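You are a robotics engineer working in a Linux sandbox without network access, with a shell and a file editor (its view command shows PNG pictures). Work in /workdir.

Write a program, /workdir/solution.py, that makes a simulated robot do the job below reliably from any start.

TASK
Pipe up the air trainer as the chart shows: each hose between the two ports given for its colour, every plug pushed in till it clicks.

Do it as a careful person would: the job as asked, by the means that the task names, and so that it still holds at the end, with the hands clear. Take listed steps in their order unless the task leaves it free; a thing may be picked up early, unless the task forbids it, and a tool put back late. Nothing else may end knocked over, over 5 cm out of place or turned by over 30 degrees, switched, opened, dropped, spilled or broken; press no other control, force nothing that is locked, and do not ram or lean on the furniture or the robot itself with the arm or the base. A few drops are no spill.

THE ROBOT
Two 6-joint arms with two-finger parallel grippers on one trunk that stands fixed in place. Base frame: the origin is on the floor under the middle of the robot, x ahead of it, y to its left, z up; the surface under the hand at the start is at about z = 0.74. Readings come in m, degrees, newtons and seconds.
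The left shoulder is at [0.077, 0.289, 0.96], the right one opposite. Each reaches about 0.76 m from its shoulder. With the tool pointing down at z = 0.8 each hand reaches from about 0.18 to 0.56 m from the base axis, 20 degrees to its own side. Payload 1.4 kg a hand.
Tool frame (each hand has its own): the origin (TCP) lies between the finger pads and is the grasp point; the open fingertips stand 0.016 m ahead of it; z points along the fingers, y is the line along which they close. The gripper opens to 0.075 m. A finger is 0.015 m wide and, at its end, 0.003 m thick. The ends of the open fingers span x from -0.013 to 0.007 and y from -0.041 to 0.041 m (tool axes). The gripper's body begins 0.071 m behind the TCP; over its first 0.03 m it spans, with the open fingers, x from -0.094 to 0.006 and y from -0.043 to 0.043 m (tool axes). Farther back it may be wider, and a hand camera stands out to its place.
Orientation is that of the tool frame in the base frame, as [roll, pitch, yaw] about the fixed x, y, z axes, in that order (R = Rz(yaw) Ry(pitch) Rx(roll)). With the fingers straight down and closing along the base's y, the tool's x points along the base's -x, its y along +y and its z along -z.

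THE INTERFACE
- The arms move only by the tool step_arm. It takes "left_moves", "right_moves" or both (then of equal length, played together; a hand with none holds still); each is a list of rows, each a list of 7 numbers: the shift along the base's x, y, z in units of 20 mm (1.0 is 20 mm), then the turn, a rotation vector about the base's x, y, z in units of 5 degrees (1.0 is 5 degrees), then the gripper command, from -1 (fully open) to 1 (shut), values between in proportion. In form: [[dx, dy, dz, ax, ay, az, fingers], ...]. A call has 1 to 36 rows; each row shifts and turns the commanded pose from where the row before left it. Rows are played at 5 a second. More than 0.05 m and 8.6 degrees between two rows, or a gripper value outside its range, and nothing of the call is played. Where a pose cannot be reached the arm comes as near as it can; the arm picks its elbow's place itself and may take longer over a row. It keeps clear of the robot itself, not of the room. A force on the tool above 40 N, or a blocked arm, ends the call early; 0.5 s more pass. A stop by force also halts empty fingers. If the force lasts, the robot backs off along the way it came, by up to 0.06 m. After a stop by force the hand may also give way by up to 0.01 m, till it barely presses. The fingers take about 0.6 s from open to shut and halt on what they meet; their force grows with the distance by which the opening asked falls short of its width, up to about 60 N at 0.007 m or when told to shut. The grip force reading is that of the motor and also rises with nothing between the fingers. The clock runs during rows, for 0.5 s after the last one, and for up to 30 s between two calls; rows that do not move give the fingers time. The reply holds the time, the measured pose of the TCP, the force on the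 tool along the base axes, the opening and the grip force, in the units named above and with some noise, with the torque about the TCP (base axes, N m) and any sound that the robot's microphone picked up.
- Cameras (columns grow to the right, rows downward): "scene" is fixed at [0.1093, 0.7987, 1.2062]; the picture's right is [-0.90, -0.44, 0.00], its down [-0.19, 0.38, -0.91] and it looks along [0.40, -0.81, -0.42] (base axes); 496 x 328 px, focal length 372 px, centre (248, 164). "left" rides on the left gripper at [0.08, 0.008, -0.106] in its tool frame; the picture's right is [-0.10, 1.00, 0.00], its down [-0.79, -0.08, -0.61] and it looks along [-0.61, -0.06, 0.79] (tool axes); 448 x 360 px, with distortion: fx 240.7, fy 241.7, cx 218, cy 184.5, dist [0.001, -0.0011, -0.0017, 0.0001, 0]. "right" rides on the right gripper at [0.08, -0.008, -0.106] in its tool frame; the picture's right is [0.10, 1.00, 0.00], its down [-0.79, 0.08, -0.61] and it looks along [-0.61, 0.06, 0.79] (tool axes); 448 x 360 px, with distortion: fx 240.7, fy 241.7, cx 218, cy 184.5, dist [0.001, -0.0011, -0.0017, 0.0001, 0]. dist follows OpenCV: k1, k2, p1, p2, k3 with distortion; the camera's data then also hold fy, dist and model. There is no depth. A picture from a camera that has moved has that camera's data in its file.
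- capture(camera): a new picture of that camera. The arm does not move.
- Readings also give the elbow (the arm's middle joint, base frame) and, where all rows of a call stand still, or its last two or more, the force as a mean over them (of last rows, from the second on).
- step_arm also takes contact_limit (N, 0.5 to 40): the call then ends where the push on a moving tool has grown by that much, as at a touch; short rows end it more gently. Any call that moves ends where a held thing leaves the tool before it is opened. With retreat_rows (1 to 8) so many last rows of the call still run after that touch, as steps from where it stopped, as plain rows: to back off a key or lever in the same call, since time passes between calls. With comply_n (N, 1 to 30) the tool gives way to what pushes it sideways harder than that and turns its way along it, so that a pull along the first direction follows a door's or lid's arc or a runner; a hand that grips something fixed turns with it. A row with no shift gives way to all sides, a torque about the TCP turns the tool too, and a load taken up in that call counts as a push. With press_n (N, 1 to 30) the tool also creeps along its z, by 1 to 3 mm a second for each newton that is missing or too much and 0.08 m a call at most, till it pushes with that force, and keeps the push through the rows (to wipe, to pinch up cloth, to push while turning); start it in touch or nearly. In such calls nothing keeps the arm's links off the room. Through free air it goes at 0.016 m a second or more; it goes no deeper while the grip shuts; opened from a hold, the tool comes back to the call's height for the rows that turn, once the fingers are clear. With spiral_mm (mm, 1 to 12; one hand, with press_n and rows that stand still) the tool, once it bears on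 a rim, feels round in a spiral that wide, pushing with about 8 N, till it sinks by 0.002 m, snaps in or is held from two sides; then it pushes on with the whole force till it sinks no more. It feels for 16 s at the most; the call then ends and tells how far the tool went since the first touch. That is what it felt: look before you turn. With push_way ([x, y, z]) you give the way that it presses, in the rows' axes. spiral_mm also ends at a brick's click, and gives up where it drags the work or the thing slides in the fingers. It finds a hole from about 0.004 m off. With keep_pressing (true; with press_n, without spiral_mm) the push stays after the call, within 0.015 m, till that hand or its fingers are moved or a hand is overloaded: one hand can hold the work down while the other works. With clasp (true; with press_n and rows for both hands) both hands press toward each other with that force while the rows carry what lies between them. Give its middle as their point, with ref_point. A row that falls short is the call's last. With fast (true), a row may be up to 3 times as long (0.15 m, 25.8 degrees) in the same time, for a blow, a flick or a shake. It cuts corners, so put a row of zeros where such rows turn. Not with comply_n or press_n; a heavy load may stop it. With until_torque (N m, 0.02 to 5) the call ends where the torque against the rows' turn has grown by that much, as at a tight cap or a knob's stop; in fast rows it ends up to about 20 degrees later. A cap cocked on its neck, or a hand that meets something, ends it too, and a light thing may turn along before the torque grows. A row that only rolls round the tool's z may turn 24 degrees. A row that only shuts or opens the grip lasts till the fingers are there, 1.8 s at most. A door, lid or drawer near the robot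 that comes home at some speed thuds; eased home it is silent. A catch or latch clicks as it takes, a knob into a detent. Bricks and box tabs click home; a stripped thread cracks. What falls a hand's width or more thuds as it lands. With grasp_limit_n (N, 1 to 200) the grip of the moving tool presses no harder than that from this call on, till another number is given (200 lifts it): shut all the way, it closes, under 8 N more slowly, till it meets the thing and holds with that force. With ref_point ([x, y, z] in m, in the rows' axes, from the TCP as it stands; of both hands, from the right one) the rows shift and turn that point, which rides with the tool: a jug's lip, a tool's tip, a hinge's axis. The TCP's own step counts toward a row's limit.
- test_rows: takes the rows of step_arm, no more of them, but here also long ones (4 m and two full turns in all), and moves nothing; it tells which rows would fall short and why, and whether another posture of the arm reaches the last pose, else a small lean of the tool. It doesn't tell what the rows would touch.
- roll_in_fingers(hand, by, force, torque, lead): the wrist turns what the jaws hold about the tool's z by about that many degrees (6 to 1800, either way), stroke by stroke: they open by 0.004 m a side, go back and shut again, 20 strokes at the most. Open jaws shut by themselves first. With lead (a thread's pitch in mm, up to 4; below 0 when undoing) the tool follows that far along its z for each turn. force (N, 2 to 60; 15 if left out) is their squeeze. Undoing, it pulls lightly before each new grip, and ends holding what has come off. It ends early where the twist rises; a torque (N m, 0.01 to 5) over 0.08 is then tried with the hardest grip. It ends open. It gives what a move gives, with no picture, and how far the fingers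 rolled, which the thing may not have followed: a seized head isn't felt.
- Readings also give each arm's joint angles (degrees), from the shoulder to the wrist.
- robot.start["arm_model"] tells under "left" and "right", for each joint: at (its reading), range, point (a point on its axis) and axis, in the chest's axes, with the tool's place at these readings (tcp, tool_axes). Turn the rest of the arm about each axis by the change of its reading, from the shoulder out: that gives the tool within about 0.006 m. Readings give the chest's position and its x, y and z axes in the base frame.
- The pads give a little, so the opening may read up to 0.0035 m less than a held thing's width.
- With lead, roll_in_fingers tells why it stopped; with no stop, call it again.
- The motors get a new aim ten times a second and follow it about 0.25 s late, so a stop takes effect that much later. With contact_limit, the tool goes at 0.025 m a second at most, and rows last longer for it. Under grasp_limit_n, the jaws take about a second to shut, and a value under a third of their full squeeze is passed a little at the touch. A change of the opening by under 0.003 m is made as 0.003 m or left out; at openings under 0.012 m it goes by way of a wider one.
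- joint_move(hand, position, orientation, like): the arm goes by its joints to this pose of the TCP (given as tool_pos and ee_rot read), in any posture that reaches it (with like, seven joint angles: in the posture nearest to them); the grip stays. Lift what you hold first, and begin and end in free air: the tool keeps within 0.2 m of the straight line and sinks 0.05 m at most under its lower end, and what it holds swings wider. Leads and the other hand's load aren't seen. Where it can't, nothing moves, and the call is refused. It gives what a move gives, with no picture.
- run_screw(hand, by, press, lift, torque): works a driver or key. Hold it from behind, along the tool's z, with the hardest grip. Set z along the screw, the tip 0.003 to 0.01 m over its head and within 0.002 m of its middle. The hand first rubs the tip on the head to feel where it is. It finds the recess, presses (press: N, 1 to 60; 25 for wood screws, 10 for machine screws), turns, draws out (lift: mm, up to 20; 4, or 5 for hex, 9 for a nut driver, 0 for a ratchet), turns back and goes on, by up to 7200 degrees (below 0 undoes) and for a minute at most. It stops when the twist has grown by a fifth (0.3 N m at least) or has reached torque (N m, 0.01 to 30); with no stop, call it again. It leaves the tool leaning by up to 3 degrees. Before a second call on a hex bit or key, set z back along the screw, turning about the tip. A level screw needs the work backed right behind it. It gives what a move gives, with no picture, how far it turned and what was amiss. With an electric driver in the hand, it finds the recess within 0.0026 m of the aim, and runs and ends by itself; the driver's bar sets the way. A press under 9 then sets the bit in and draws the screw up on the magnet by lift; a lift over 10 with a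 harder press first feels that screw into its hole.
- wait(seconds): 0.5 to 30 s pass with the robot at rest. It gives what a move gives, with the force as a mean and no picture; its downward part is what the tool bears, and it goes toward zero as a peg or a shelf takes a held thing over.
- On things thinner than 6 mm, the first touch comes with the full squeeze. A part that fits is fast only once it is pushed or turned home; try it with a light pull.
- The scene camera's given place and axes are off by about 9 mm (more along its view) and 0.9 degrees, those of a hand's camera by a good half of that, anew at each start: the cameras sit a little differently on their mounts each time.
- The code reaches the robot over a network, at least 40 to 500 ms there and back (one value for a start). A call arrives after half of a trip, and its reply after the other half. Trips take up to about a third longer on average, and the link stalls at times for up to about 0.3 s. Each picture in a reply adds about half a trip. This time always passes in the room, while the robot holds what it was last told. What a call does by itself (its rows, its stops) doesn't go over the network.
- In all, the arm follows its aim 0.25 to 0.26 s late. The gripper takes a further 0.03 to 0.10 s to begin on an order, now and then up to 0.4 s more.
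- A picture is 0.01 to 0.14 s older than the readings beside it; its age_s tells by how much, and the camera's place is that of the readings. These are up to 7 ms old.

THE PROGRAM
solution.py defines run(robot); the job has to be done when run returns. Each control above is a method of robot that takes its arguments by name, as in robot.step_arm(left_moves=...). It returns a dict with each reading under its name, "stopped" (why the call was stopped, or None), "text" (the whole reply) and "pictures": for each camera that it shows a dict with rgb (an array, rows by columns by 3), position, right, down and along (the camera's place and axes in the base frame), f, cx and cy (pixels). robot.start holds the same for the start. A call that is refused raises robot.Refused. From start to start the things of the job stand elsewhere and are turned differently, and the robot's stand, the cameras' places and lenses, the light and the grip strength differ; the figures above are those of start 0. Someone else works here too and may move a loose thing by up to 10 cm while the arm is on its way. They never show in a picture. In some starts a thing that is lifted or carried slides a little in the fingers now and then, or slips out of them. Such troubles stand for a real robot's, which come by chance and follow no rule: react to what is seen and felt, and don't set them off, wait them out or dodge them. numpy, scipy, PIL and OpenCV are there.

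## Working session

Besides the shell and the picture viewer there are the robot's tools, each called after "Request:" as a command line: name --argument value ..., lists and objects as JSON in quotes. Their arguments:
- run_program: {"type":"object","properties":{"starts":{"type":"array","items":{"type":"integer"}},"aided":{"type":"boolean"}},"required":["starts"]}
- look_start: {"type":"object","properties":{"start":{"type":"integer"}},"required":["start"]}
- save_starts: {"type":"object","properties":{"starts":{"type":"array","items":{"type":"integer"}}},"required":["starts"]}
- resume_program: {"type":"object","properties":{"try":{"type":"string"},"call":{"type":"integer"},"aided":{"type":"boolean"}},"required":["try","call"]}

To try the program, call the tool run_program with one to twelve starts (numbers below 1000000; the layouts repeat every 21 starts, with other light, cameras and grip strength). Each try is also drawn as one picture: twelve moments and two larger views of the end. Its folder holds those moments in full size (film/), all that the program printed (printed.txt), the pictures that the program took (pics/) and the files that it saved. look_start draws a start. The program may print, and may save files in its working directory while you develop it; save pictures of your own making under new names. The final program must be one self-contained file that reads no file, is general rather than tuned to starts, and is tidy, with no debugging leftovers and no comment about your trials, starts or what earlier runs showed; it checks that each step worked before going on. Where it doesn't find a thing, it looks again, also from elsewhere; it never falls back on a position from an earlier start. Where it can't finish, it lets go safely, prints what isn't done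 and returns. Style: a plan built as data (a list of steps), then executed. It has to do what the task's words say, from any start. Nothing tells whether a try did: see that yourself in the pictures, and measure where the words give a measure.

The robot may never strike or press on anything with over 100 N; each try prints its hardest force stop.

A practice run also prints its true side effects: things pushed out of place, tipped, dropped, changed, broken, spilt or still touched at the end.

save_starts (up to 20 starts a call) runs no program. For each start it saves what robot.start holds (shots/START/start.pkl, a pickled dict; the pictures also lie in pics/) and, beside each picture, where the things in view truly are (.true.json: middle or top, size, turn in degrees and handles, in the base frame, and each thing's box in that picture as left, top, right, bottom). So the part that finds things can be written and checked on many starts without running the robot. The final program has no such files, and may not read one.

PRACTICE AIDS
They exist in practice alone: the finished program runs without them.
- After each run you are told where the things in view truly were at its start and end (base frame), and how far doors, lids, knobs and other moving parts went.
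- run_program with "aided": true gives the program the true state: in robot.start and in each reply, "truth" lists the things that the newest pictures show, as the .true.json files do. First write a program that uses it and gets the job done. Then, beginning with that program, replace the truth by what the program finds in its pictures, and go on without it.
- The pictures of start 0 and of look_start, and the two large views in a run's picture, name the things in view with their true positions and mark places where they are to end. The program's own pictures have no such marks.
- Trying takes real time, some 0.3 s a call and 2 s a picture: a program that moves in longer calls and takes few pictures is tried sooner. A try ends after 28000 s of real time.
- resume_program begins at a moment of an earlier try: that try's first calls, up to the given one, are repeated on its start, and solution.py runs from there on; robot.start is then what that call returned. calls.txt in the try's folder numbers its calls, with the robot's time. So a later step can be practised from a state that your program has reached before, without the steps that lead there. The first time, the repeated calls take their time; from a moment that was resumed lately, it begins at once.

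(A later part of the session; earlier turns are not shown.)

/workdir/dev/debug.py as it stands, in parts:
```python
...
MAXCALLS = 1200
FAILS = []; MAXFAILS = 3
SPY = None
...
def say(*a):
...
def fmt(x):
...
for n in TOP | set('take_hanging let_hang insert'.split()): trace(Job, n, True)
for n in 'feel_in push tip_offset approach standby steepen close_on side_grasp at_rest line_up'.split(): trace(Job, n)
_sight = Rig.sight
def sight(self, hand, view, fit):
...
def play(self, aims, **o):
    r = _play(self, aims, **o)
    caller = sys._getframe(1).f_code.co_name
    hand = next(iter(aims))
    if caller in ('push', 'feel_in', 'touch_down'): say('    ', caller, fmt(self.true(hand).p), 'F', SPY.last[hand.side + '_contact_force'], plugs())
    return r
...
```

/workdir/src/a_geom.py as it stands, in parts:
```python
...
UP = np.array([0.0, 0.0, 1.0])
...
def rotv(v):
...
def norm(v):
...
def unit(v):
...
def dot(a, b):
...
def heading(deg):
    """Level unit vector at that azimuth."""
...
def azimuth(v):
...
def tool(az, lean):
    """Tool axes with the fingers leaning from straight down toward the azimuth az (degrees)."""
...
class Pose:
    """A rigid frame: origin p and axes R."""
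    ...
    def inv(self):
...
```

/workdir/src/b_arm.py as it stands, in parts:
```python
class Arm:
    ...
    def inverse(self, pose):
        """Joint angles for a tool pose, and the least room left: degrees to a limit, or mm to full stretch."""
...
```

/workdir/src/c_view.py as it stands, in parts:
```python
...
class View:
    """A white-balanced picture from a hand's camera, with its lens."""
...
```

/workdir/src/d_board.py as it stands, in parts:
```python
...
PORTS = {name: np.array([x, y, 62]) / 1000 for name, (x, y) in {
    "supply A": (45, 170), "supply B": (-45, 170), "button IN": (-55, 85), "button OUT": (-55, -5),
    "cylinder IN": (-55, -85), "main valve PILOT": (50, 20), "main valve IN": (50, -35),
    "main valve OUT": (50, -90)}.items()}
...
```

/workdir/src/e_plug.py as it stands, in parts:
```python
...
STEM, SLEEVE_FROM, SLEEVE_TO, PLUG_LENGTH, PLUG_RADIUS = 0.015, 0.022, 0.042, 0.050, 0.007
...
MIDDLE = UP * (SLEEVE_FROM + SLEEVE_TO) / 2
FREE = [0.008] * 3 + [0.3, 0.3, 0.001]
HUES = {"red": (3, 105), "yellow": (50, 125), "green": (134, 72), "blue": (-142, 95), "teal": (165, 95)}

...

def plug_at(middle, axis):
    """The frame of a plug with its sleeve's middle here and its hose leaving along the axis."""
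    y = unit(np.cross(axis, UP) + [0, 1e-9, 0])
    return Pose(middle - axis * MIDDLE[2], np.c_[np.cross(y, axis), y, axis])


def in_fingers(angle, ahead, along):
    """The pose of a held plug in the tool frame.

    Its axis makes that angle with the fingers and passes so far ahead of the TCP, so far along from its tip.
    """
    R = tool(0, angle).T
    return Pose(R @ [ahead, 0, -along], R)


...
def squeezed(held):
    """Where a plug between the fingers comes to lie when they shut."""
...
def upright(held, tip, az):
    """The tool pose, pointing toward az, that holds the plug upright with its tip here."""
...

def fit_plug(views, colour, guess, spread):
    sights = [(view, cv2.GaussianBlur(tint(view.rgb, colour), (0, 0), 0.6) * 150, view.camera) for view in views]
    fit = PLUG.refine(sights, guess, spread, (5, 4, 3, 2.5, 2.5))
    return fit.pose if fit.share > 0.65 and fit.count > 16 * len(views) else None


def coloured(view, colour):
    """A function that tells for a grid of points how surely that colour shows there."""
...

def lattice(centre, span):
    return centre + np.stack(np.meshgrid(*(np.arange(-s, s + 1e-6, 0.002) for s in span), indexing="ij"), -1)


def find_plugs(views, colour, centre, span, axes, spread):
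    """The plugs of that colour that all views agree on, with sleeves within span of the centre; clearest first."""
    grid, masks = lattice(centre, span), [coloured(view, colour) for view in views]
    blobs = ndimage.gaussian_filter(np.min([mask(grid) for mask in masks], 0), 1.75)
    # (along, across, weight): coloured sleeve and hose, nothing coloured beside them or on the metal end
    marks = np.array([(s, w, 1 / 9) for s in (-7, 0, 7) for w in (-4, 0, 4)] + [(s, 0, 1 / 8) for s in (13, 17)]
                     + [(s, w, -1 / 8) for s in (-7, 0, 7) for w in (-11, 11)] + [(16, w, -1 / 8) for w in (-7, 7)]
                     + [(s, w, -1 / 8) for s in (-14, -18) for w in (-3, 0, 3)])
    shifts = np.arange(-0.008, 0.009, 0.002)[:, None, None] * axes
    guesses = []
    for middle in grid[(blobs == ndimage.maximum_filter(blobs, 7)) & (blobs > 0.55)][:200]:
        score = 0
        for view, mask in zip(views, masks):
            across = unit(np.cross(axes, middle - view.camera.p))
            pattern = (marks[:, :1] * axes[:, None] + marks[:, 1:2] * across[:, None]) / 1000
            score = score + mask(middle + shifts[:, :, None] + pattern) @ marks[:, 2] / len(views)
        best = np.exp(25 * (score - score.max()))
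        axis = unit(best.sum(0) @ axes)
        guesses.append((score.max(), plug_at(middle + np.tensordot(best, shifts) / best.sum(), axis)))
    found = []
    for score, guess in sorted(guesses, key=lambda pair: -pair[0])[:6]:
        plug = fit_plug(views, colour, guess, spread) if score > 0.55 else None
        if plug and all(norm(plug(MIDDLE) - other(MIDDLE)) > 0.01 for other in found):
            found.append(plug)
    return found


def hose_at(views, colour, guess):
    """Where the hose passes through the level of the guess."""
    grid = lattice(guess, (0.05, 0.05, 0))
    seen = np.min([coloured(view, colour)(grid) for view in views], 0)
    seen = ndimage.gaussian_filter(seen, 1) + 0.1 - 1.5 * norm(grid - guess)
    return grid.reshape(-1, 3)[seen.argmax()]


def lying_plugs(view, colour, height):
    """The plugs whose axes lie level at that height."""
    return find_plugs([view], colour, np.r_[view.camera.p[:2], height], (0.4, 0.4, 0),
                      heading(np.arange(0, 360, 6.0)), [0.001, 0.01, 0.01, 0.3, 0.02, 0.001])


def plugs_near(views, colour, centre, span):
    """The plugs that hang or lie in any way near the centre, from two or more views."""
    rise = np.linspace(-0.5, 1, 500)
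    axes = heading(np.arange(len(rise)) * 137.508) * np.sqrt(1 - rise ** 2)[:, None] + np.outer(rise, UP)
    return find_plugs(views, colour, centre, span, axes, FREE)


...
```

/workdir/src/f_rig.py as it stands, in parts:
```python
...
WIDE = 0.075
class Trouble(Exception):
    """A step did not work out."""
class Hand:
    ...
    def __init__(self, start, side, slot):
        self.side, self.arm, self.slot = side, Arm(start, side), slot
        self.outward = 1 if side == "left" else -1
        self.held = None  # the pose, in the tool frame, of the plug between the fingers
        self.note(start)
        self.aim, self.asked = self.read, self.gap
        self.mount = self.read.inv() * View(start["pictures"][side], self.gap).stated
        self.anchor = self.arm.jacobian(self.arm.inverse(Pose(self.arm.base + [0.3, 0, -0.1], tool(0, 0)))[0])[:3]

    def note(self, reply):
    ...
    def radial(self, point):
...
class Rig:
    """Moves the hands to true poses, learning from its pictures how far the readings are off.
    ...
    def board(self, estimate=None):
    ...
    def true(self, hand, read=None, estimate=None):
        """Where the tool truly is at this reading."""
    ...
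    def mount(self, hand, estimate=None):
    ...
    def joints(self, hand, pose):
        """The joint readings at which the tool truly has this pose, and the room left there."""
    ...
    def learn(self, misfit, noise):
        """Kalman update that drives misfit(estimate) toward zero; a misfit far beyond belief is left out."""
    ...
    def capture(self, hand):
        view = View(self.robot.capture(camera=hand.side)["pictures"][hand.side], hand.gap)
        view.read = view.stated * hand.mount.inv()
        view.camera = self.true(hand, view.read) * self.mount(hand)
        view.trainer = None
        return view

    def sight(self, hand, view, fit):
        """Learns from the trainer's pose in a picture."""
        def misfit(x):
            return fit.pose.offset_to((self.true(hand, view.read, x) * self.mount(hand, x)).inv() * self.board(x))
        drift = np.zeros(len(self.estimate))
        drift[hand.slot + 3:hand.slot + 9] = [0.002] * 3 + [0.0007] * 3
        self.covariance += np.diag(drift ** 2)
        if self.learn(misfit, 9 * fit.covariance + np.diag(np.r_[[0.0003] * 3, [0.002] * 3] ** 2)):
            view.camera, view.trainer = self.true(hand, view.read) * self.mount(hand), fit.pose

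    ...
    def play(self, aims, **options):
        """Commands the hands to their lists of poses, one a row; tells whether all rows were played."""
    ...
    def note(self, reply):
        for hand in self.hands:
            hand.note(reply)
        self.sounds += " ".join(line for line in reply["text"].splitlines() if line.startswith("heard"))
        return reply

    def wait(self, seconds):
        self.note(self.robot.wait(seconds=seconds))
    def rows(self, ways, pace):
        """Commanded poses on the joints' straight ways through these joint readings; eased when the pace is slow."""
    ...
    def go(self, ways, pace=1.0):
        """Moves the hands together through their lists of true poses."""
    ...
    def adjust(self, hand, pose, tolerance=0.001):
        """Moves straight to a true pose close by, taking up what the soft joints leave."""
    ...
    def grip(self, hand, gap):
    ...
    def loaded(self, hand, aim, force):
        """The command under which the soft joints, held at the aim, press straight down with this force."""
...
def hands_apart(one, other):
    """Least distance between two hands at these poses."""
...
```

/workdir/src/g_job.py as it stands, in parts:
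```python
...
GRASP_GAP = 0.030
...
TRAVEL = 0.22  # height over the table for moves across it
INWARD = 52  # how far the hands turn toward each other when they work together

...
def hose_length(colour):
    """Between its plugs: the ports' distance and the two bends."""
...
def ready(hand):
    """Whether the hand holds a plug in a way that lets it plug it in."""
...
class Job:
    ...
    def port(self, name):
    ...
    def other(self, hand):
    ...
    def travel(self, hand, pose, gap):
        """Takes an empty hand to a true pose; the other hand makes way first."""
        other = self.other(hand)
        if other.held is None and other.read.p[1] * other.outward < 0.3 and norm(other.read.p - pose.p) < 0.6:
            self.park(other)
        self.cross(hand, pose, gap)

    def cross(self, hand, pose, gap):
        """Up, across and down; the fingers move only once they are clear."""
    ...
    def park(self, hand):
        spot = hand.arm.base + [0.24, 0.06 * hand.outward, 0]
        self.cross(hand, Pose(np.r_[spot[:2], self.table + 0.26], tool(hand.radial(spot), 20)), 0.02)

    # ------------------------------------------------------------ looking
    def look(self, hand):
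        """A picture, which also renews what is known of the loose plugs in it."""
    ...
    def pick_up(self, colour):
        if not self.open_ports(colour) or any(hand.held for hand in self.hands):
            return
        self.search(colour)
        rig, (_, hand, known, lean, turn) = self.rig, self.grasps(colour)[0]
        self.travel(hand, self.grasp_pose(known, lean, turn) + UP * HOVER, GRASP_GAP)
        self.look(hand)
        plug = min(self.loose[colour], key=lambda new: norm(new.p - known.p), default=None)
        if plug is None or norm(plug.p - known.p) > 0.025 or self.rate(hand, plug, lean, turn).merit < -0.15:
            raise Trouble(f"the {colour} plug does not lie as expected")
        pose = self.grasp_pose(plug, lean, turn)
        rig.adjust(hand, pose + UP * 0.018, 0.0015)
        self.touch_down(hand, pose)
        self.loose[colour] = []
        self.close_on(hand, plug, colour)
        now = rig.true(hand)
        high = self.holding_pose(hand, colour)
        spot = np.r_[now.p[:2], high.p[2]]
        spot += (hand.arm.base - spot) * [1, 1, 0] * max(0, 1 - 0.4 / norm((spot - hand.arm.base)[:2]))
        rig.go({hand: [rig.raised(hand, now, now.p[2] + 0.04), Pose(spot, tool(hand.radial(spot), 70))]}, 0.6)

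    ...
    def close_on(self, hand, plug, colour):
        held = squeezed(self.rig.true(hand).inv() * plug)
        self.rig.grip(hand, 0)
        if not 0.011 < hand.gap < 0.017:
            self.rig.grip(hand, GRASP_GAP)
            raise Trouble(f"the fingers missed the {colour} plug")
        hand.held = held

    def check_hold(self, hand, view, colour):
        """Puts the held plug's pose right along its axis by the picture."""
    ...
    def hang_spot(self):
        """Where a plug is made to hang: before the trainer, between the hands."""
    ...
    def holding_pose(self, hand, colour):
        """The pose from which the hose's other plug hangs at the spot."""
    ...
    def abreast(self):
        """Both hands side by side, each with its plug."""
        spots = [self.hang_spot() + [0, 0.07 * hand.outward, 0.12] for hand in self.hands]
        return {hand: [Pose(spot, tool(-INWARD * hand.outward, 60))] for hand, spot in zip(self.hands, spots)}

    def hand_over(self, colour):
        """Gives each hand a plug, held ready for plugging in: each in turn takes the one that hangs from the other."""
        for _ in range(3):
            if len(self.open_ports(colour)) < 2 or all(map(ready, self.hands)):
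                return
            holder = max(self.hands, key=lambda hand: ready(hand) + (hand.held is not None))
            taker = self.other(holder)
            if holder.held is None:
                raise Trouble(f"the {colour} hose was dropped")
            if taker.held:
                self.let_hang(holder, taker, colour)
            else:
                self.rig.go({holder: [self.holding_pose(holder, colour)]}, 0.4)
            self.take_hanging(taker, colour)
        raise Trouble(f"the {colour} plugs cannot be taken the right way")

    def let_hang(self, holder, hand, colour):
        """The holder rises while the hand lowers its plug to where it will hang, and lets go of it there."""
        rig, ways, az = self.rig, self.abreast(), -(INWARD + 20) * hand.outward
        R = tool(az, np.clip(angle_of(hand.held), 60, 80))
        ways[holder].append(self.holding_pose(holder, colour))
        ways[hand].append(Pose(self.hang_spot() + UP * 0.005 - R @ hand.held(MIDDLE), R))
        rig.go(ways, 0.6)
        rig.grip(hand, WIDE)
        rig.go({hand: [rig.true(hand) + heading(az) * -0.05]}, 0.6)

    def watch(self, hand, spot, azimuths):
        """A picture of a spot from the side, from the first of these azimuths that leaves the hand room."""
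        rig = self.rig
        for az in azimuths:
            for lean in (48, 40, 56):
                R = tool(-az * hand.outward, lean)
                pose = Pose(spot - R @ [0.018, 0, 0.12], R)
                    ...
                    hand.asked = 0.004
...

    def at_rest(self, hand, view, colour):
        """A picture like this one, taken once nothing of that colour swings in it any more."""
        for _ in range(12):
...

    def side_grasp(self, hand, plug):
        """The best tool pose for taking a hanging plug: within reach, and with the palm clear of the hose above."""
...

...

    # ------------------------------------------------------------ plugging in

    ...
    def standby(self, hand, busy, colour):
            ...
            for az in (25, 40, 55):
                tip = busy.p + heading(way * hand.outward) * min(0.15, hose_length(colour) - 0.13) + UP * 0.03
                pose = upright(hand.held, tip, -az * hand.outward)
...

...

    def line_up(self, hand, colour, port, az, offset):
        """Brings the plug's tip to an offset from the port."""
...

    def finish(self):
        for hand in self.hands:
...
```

```bash
cd /workdir && python3 - <<'E'
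p='src/e_plug.py'; s=open(p).read()
a=s.index('def plug_at'); b=s.index('def in_fingers')
s=s[:a]+'''def plug_at(middle, axis, facing=UP):
    """The frame of a plug with its sleeve's middle here, its hose leaving along the axis and x nearest to facing."""
    y = unit(np.cross(axis, facing) + [0, 1e-9, 0])
    return Pose(middle - axis * MIDDLE[2], np.c_[np.cross(y, axis), y, axis])


'''+s[b:]
s=s.replace('''def lattice(centre, span):
    return centre + np.stack(''','''def lattice(*span):
    return np.stack(''')
s=s.replace('''def find_plugs(views, colour, centre, span, axes, spread):
    """The plugs of that colour that all views agree on, with sleeves within span of the centre; clearest first."""
    grid, masks = lattice(centre, span), [coloured(view, colour) for view in views]
''','''def find_plugs(views, colour, grid, axes, facing=UP):
    """The plugs of that colour that all views agree on, with sleeves on the grid; clearest first.

    For a single view the grid is a plane, square to facing, in which the plugs are taken to lie.
    """
    masks = [coloured(view, colour) for view in views]
''')
s=s.replace("np.tensordot(best, shifts) / best.sum(), axis)","np.tensordot(best, shifts) / best.sum(), axis, facing)")
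s=s.replace("fit_plug(views, colour, guess, spread) if","fit_plug(views, colour, guess) if")
s=s.replace('''def fit_plug(views, colour, guess, spread):
''','''def fit_plug(views, colour, guess):
    spread = [0.008, 0.008, 0.008, 0.3, 0.3, 0.001] if len(views) > 1 else [0.0002, 0.01, 0.01, 0.3, 0.005, 0.001]
''')
s=s.replace("FREE = [0.008] * 3 + [0.3, 0.3, 0.001]\n","")
s=s.replace("grid = lattice(guess, (0.05, 0.05, 0))","grid = guess + lattice(0.05, 0.05, 0)")
s=s.replace('''    return find_plugs([view], colour, np.r_[view.camera.p[:2], height], (0.4, 0.4, 0),
                      heading(np.arange(0, 360, 6.0)), [0.001, 0.01, 0.01, 0.3, 0.02, 0.001])
''','''    grid = np.r_[view.camera.p[:2], height] + lattice(0.4, 0.4, 0)
    return find_plugs([view], colour, grid, heading(np.arange(0, 360, 6.0)))
''')
s=s.replace('''    return find_plugs(views, colour, centre, span, axes, FREE)
''','''    return find_plugs(views, colour, centre + lattice(*span), axes)


def plug_again(view, colour, plug):
    """A known plug as it shows in a picture taken along its x, or None."""
    found = find_plugs([view], colour, plug(MIDDLE + lattice(0, 0.02, 0.02)), plug.R[:, 2][None], plug.R[:, 0])
    return next(iter(found), None)
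''')
open(p,'w').write(s)

p='src/f_rig.py'; s=open(p).read()
s=s.replace('''        drift = np.zeros(len(self.estimate))
        drift[hand.slot + 3:hand.slot + 9] = [0.002] * 3 + [0.0007] * 3
        self.covariance += np.diag(drift ** 2)
        if self.learn(misfit, 9 * fit''','''        posture, drift = hand.arm.inverse(view.read)[0], np.zeros(len(self.estimate))
        drift[hand.slot + 3:hand.slot + 9] = np.repeat([0.01, 0.002], 3) ** 2 * (0.08 + norm(posture - hand.posture))
        self.covariance += np.diag(drift)
        hand.posture = posture
        if self.learn(misfit, 3 * fit''')
s=s.replace('''        self.aim, self.asked = self.read, self.gap
''','''        self.aim, self.asked = self.read, self.gap
        self.posture = self.arm.inverse(self.read)[0]  # at the last sight of the trainer
''')
s=s.replace('''        view = View(self.robot.capture(camera=hand.side)["pictures"][hand.side], hand.gap)
''','''        view = View(self.listen(self.robot.capture(camera=hand.side))["pictures"][hand.side], hand.gap)
''')
s=s.replace('''            hand.note(reply)
        self.sounds +=''','''            hand.note(reply)
        return self.listen(reply)

    def listen(self, reply):
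        self.sounds +=''')
open(p,'w').write(s)

p='src/g_job.py'; s=open(p).read()
s=s.replace("INWARD = 52  #","INWARD = 65  #")
s=s.replace('''        if other.held is None and other.read.p[1] * other.outward < 0.3 and norm(other.read.p - pose.p) < 0.6:
            self.park(other)
''','''        if other.held is None and norm(other.read.p - pose.p) < 0.6:
            self.park(other)
''')
s=s.replace('''        spot = hand.arm.base + [0.24, 0.06 * hand.outward, 0]
        self.cross(hand, Pose(np.r_[spot[:2], self.table + 0.26], tool(hand.radial(spot), 20)), 0.02)
''','''        spot = np.r_[hand.arm.base[:2] + [0.24, 0.06 * hand.outward], self.table + 0.26]
        if norm(self.rig.true(hand).p - spot) > 0.04:
            self.cross(hand, Pose(spot, tool(hand.radial(spot), 20)), 0.02)
''')
s=s.replace('''Pose(spot, tool(hand.radial(spot), 70))]}, 0.6)''','''Pose(spot, tool(hand.radial(spot), 70))]}, 0.4)''')
s=s.replace('''        return {hand: [Pose(spot, tool(-INWARD * hand.outward, 60))]''','''        return {hand: [Pose(spot, tool(-52 * hand.outward, 60))]''')
s=s.replace("key=lambda hand: ready(hand) + (hand.held is not None))","key=lambda hand: (ready(hand), hand.held is not None))")
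s=s.replace('''            else:
                self.rig.go({holder: [self.holding_pose(holder, colour)]}, 0.4)
''','''            elif norm(self.rig.true(holder).p - self.holding_pose(holder, colour).p) > 0.02:
                self.park(taker)
                self.rig.go({holder: [self.holding_pose(holder, colour)]}, 0.35)
''')
s=s.replace("self.abreast(), -(INWARD + 20) * hand.outward","self.abreast(), -72 * hand.outward")
a=s.index('    def watch('); b=s.index('    def at_rest(')
s=s[:a]+'''    def circle(self, hand, az):
        """Takes the open hand round the hanging hose, at a distance, till it points toward az."""
        start = azimuth(self.hang_spot() - self.rig.true(hand).p)
        if norm(self.hang_spot() - self.rig.true(hand).p) < 0.06:
            start = azimuth(hand.read.R[:, 2])
        turns = [tool(a, 57) for a in np.linspace(start, az, int(abs(az - start) / 16) + 2)]
        hand.asked = WIDE
        self.rig.go({hand: [Pose(self.hang_spot() - R @ [0.018, 0, 0.1], R) for R in turns]})

'''+s[b:]
a=s.index('    def side_grasp('); b=s.index('    # ------------------------------------------------------------ plugging in')
s=s[:a]+'''    def side_grasp(self, hand, plug, hose):
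        """The plug's frame turned with x along the best way to it, and the tool pose for taking it that way.

        The pose is within reach, and the palm stays clear of the hose, which passes through the given point.
        """
        rig, options = self.rig, []
        for az in np.arange(10.0, 101, 5):
            frame = plug_at(plug(MIDDLE), plug.R[:, 2], heading(-az * hand.outward))
            for angle in (54, 58, 62, 66):
                pose = frame * in_fingers(angle, 0.008, 0.036).inv()
                room = min(rig.joints(hand, pose + frame.R[:, 0] * back)[1] for back in (0, -0.05))
                if room > 4 and hands_apart(pose, rig.true(self.other(hand))) > 0.025:
                    palm = dot(hose - pose([-0.094, 0, -0.071]), frame.R[:, 0])
                    aside = abs(dot(hose - pose.p, pose.R[:, 1]))
                    options.append((max(0, 0.018 - palm) / 0.003 + max(0, aside - 0.015) / 0.02 + (angle - 54) / 8
                                    + abs(az - 55) / 50 + max(0, 12 - room) / 6, frame, pose))
        if not options:
            raise Trouble("the hanging plug cannot be reached")
        return min(options, key=lambda option: option[0])[1:]

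    def take_hanging(self, hand, colour):
        rig, views = self.rig, []
        for az in (80, 20):
            self.circle(hand, -az * hand.outward)
            views.append(self.at_rest(hand, rig.look(hand), colour))
        plug = next(iter(plugs_near(views, colour, self.hang_spot(), (0.07, 0.07, 0.06))), None)
        if plug is None or plug.R[2, 2] < 0.6:
            raise Trouble(f"the hanging {colour} plug is not to be seen")
        plug, pose = self.side_grasp(hand, plug, hose_at(views, colour, plug([0, 0, 0.07]) + UP * 0.075))
        self.circle(hand, azimuth(plug.R[:, 0]))
        rig.go({hand: [pose + plug.R[:, 0] * -0.045]}, 0.7)
        seen = plug_again(self.at_rest(hand, rig.look(hand), colour), colour, plug)
        if seen is None:
            raise Trouble(f"the hanging {colour} plug has moved")
        rig.adjust(hand, pose + (seen(MIDDLE) - plug(MIDDLE)), 0.002)
        self.close_on(hand, seen, colour)
        self.check_hold(hand, rig.capture(hand), colour)

'''+s[b:]
s=s.replace('''            self.rig.grip(hand, GRASP_GAP)
            raise Trouble(f"the fingers missed''','''            self.rig.grip(hand, opening)
            raise Trouble(f"the fingers missed''')
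s=s.replace('''        held = squeezed(self.rig.true(hand).inv() * plug)
''','''        held, opening = squeezed(self.rig.true(hand).inv() * plug), hand.asked
''')
s=s.replace("min(0.15, hose_length(colour) - 0.13)","min(0.2, hose_length(colour) - 0.13)")
a=s.index('    def line_up('); b=s.index('    def finish(')
s=s[:a]+'''    def line_up(self, hand, colour, tip, az):
        """Brings the held plug upright, with its tip to this point."""
        self.check_hold(hand, self.rig.look(hand), colour)
        self.rig.adjust(hand, upright(hand.held, tip, az))

    def tip_offset(self, hand, port):
        """From the port to the held plug's tip, by a new picture."""
        rig, view = self.rig, self.rig.look(hand)
        if view.trainer is None:
            return rig.true(hand)(hand.held.p) - self.port(port)
        return rig.board().R @ (view.trainer.inv()(rig.mount(hand).inv()(hand.held.p)) - PORTS[port])

    def feel_in(self, hand, port, az):
        """Rests the tip on the collar and weaves it forward till it drops; tells whether it dropped into the port."""
        rig, forward, sideways = self.rig, tool(az, 70)[:, 2], heading(az + 90)
        tip = self.tip_offset(hand, port)
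        aim = hand.aim + UP * -(tip[2] + 0.001)
        for _ in range(7):
            aim += sideways * -0.8 * dot(tip, sideways)
            weave = [aim + sideways * w + forward * 0.0002 * k
                     for k, w in enumerate(np.array([0, 2.5, 5, 0, -5, 0, 4, 0, -3, 0]) / 1000)]
            aim += forward * 0.002
            rig.play({hand: [rig.loaded(hand, each, 1) for each in weave]
                     + [rig.loaded(hand, aim, force) for force in (2.5, 4, 4, 2.5, 1)]})
            tip = self.tip_offset(hand, port)
            if tip[2] < -0.0028:
                return norm(tip[:2]) < 0.0065
        return False

    def push(self, hand, R, forces):
        """Pushes down with each force in turn till the plug clicks, the tool turned to R; tells whether it did."""
        rig = self.rig
        for force in forces:
            if "snap" in rig.sounds:
                break
            aim = rig.loaded(hand, Pose(hand.read(hand.held.p) - R @ hand.held.p - UP * 0.002, R), force)
            aims = rig.rows({hand: [hand.arm.inverse(aim)[0]]}, 0.3)[hand]
            if not rig.play({hand: aims + [aim + R[:, 1] * w for w in (0.004, -0.004, 0)]}) or hand.held is None:
                break
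        rig.play(rig.rows({hand: [hand.arm.inverse(Pose(hand.read.p, R))[0]]}, 0.6))
        return "snap" in rig.sounds

    def sink(self, hand, port):
        """Pushes the plug, tilted this way and that, till the port holds it upright; gives the depth reached."""
        level = hand.aim.R
        for tilt, force in ((0, 10), (4, 10), (-4, 10), (8, 12), (-8, 12), (0, 16)):
            clicked = self.push(hand, level @ rotv([0, np.radians(tilt), 0]), [force])
            depth = STEM if clicked else -self.tip_offset(hand, port)[2]
            if depth > 0.008:
                break
        return depth

    def steepen(self, hand, colour, port, az):
        """Takes the plug, which stands in its port, again with steeper fingers: they can push harder."""
        rig = self.rig
        plug = Pose(self.port(port) - UP * 0.009, np.eye(3))
        poses = [upright(in_fingers(angle, 0.004, 0.04), plug.p, az) for angle in (22, 26, 30, 35, 40)]
        pose = next((pose for pose in poses if rig.joints(hand, pose)[1] > 8), poses[-1])
        rig.grip(hand, 0.026)
        rig.adjust(hand, pose, 0.0015)
        self.close_on(hand, plug, colour)

    def insert(self, hand, colour, port, az):
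        rig = self.rig
        for short in (0.004, 0.007, 0.001):
            for height in (0.008, 0.003):
                self.line_up(hand, colour, self.port(port) + UP * height - heading(az) * short, az)
            rig.sounds = ""
            if self.feel_in(hand, port, az) and self.sink(hand, port) > 0.005:
                break
            tip = rig.true(hand)(hand.held.p)
            rig.go({hand: [upright(hand.held, np.r_[tip[:2], self.port(port)[2] + 0.02], az)]}, 0.4)
        else:
            raise Trouble(f"the {colour} plug did not go into {port}")
        for _ in range(3):
            if "snap" not in rig.sounds:
                self.steepen(hand, colour, port, az)
                self.push(hand, hand.aim.R, (14, 20, 26, 33))
        if "snap" not in rig.sounds:
            raise Trouble(f"the {colour} plug did not click in {port}")

'''+s[b:]
open(p,'w').write(s)
p='dev/debug.py'; s=open(p).read()
s=s.replace("'feel_in push tip_offset approach standby steepen close_on side_grasp at_rest line_up'","'feel_in push sink tip_offset approach standby steepen close_on side_grasp at_rest line_up'")
s=s.replace("if caller in ('push', 'feel_in', 'touch_down')","if caller in ('push', 'touch_down')")
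s=s.replace("MAXFAILS = 3","MAXFAILS = 4")
s=s.replace("_sight = Rig.sight","""_hose_at = hose_at
def hose_at(views, colour, guess):
    r = _hose_at(views, colour, guess); say('  hose', fmt(guess), fmt(r - guess)); return r
_sight = Rig.sight""")
open(p,'w').write(s)
E
./build.sh dev/debug.py; sed -i 's/fit_plug(vs,.red.,f\[0\],FREE)/plug_again(vs[-1],"red",plug_at(f[0](MIDDLE),f[0].R[:,2],f[0](MIDDLE)-vs[-1].camera.p))/' dev/t5.py; python3 dev/t5.py; python3 dev/t_lying.py | tail -1
```

```text
runs/018_start0 (39, 41, 43) 7 [[1.5, -0.4, 1.6, np.float64(8.2), np.float64(74.0)]] [1.7, -0.4, 0.5, np.float64(6.6), np.float64(86.0)]
runs/018_start1 (41, 43, 45) 13 [[1.0, 2.1, 0.3, np.float64(13.9), np.float64(4.0)]] [0.6, 1.9, -0.5, np.float64(13.8), np.float64(3.0)]
runs/018_start1 (59, 61) 28 [[2.2, 1.1, 1.2, np.float64(29.2), np.float64(-66.0)]] [2.1, 1.2, 1.1, np.float64(30.1), np.float64(-66.0)]
runs/018_start1 (69, 71, 73) 28 [[1.3, 2.1, -1.1, np.float64(27.6), np.float64(-61.0)]] [1.3, 2.1, -1.1, np.float64(26.9), np.float64(-64.0)]
runs/018_start2 (39, 41, 43) 20 [[2.7, 0.5, 1.9, np.float64(15.8), np.float64(-39.0)]] [3.0, 0.9, 1.8, np.float64(15.8), np.float64(-47.0)]
runs/018_start2 (53, 55, 57) 21 [[2.2, -0.5, 1.3, np.float64(21.5), np.float64(-27.0)]] [2.7, -0.5, -0.4, np.float64(19.1), np.float64(-28.0)]
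runs/018_start3 (44, 46, 48) 6 [[1.7, -0.0, 1.7, np.float64(6.9), np.float64(33.0)]] [1.1, -0.3, 0.9, np.float64(7.2), np.float64(33.0)]
runs/018_start3 (59, 61, 63) 27 [[2.2, -5.1, 5.7, np.float64(28.2), np.float64(-54.0)]] [2.3, -3.9, 3.0, np.float64(27.8), np.float64(-56.0)]
33 47 3 6 [ 3.1168873   5.73344366 12.34123533] 0.35865428230979224
```

```bash
cd /workdir && ls && wc -l src/*.py dev/debug.py && cat build.sh && cat src/a_geom.py src/b_arm.py
```

```text
build.sh
dev
old
pics
runs
shots
solution.py
src
start0
tmp
tools_montage.py
v.sh
   81 src/a_geom.py
   55 src/b_arm.py
  164 src/c_view.py
   45 src/d_board.py
  153 src/e_plug.py
  212 src/f_rig.py
  499 src/g_job.py
  105 dev/debug.py
 1314 total
#!/bin/bash
# build.sh [debug files...]
cat src/*.py "$@" > solution.py
python3 -m pyflakes solution.py 2>/dev/null; python3 -c "compile(open('solution.py').read(),'s','exec')"
from collections import namedtuple

import cv2
import numpy as np
from scipy import ndimage
from scipy.spatial.transform import Rotation

UP = np.array([0.0, 0.0, 1.0])


# ---------------------------------------------------------------- geometry

def rotv(v):
    return Rotation.from_rotvec(v).as_matrix()


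def logr(R):
    return Rotation.from_matrix(R).as_rotvec()


def norm(v):
    return np.linalg.norm(v, axis=-1)


def unit(v):
    v = np.asarray(v, float)
    return v / norm(v)[..., None]


def dot(a, b):
    return (a * b).sum(-1)


def wrap(a):
    return (a + np.pi) % (2 * np.pi) - np.pi


def heading(deg):
    """Level unit vector at that azimuth."""
    a = np.radians(deg)
    return np.stack([np.cos(a), np.sin(a), np.zeros_like(a)], -1)


def azimuth(v):
    return np.degrees(np.arctan2(v[..., 1], v[..., 0]))


def tool(az, lean):
    """Tool axes with the fingers leaning from straight down toward the azimuth az (degrees)."""
    return rotv(UP * np.radians(az)) @ rotv([0, -np.radians(lean), 0]) @ np.diag([-1.0, 1.0, -1.0])


class Pose:
    """A rigid frame: origin p and axes R."""

    def __init__(self, p, R):
        self.p, self.R = np.asarray(p, float), np.asarray(R, float)

    def __call__(self, points):
        return np.asarray(points) @ self.R.T + self.p

    def __mul__(self, other):
        return Pose(self(other.p), self.R @ other.R)

    def __add__(self, shift):
        return Pose(self.p + shift, self.R)

    def inv(self):
        return Pose(-self.R.T @ self.p, self.R.T)

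    def nudged(self, step):
        """Shifted by step[:3] and turned by step[3:] in its own axes."""
        return self * Pose(step[:3], rotv(step[3:]))

    def offset_to(self, other):
        """The step that nudges this frame onto the other."""
        return np.r_[self.R.T @ (other.p - self.p), logr(self.R.T @ other.R)]



ORIGIN = Pose(np.zeros(3), np.eye(3))

class Arm:
    """Kinematics of one arm, from the model that the robot gives at the start."""

    def __init__(self, start, side):
        model, used = start["arm_model"][side], [0, 1, 3, 4, 5, 6]
        chest = np.array(start["chest position"])
        self.home, self.limits = (np.radians(np.array(model[k])[used]) for k in ("at", "range"))
        self.points, self.axes = np.array(model["point"])[used] + chest, unit(np.array(model["axis"])[used])
        self.tool = Pose(model["tcp"] + chest, Rotation.from_matrix(np.array(model["tool_axes"]).T).as_matrix())
        P, A = self.points, self.axes
        wrist = P[4] + A[4] * dot(P[5] - P[4], A[4])
        self.wrist, self.base = self.tool.inv()(wrist), np.r_[P[0, :2], P[1, 2]]
        flat = [complex(dot(b - a, np.cross(A[1], UP)), b[2] - a[2])
                for a, b in zip([self.base, *P[1:4]], [*P[1:4], wrist])]
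        self.shoulder, self.links = flat[0], np.abs(flat[1:])
        self.zero = self._angles(self.tool)[0]
        self.sign = np.array([np.sign(wrap(self._angles(self.forward(self.home + 0.05 * e))[0] - self.zero) @ e)
                              for e in np.eye(6)])

    def _frames(self, q):
        frames = [ORIGIN]
        for point, R in zip(self.points, rotv(self.axes * (q - self.home)[:, None])):
            frames.append(frames[-1] * Pose(point - R @ point, R))
        return frames

    def forward(self, q):
        return self._frames(q)[-1] * self.tool

    def jacobian(self, q):
        frames = self._frames(q)
        tcp = frames[-1](self.tool.p)
        return np.array([np.r_[np.cross(f.R @ a, tcp - f(p)), f.R @ a]
                         for f, p, a in zip(frames, self.points, self.axes)]).T

    def _angles(self, pose):
        wrist = pose(self.wrist) - self.base
        out = heading(azimuth(wrist))
        z = pose.R[:, 2]
        yaw, pitch = np.arcsin(np.clip(dot(z, np.cross(UP, out)), -1, 1)), np.arctan2(z[2], dot(z, out))
        a, b, c = self.links
        v = dot(wrist, out) + 1j * wrist[2] - self.shoulder - c * np.exp(1j * pitch)
        upper = np.angle(v) + np.arccos(np.clip((a * a + abs(v) ** 2 - b * b) / (2 * a * abs(v)), -1, 1))
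        fore = np.angle(v - a * np.exp(1j * upper))
        across = out * np.sin(pitch) - UP * np.cos(pitch)
        roll = np.arctan2(dot(np.cross(across, pose.R[:, 0]), z), dot(across, pose.R[:, 0]))
        return np.array([np.radians(azimuth(wrist)), upper, fore - upper, pitch - fore, yaw, roll]), a + b - abs(v)

    def inverse(self, pose):
        """Joint angles for a tool pose, and the least room left: degrees to a limit, or mm to full stretch."""
        angles, spare = self._angles(pose)
        middle = self.limits.mean(1)
        q = middle + wrap(self.home + self.sign * (angles - self.zero) - middle)
        return q, min(np.degrees(np.abs(self.limits - middle[:, None])[:, 0] - np.abs(q - middle)).min(), spare * 1000)
```

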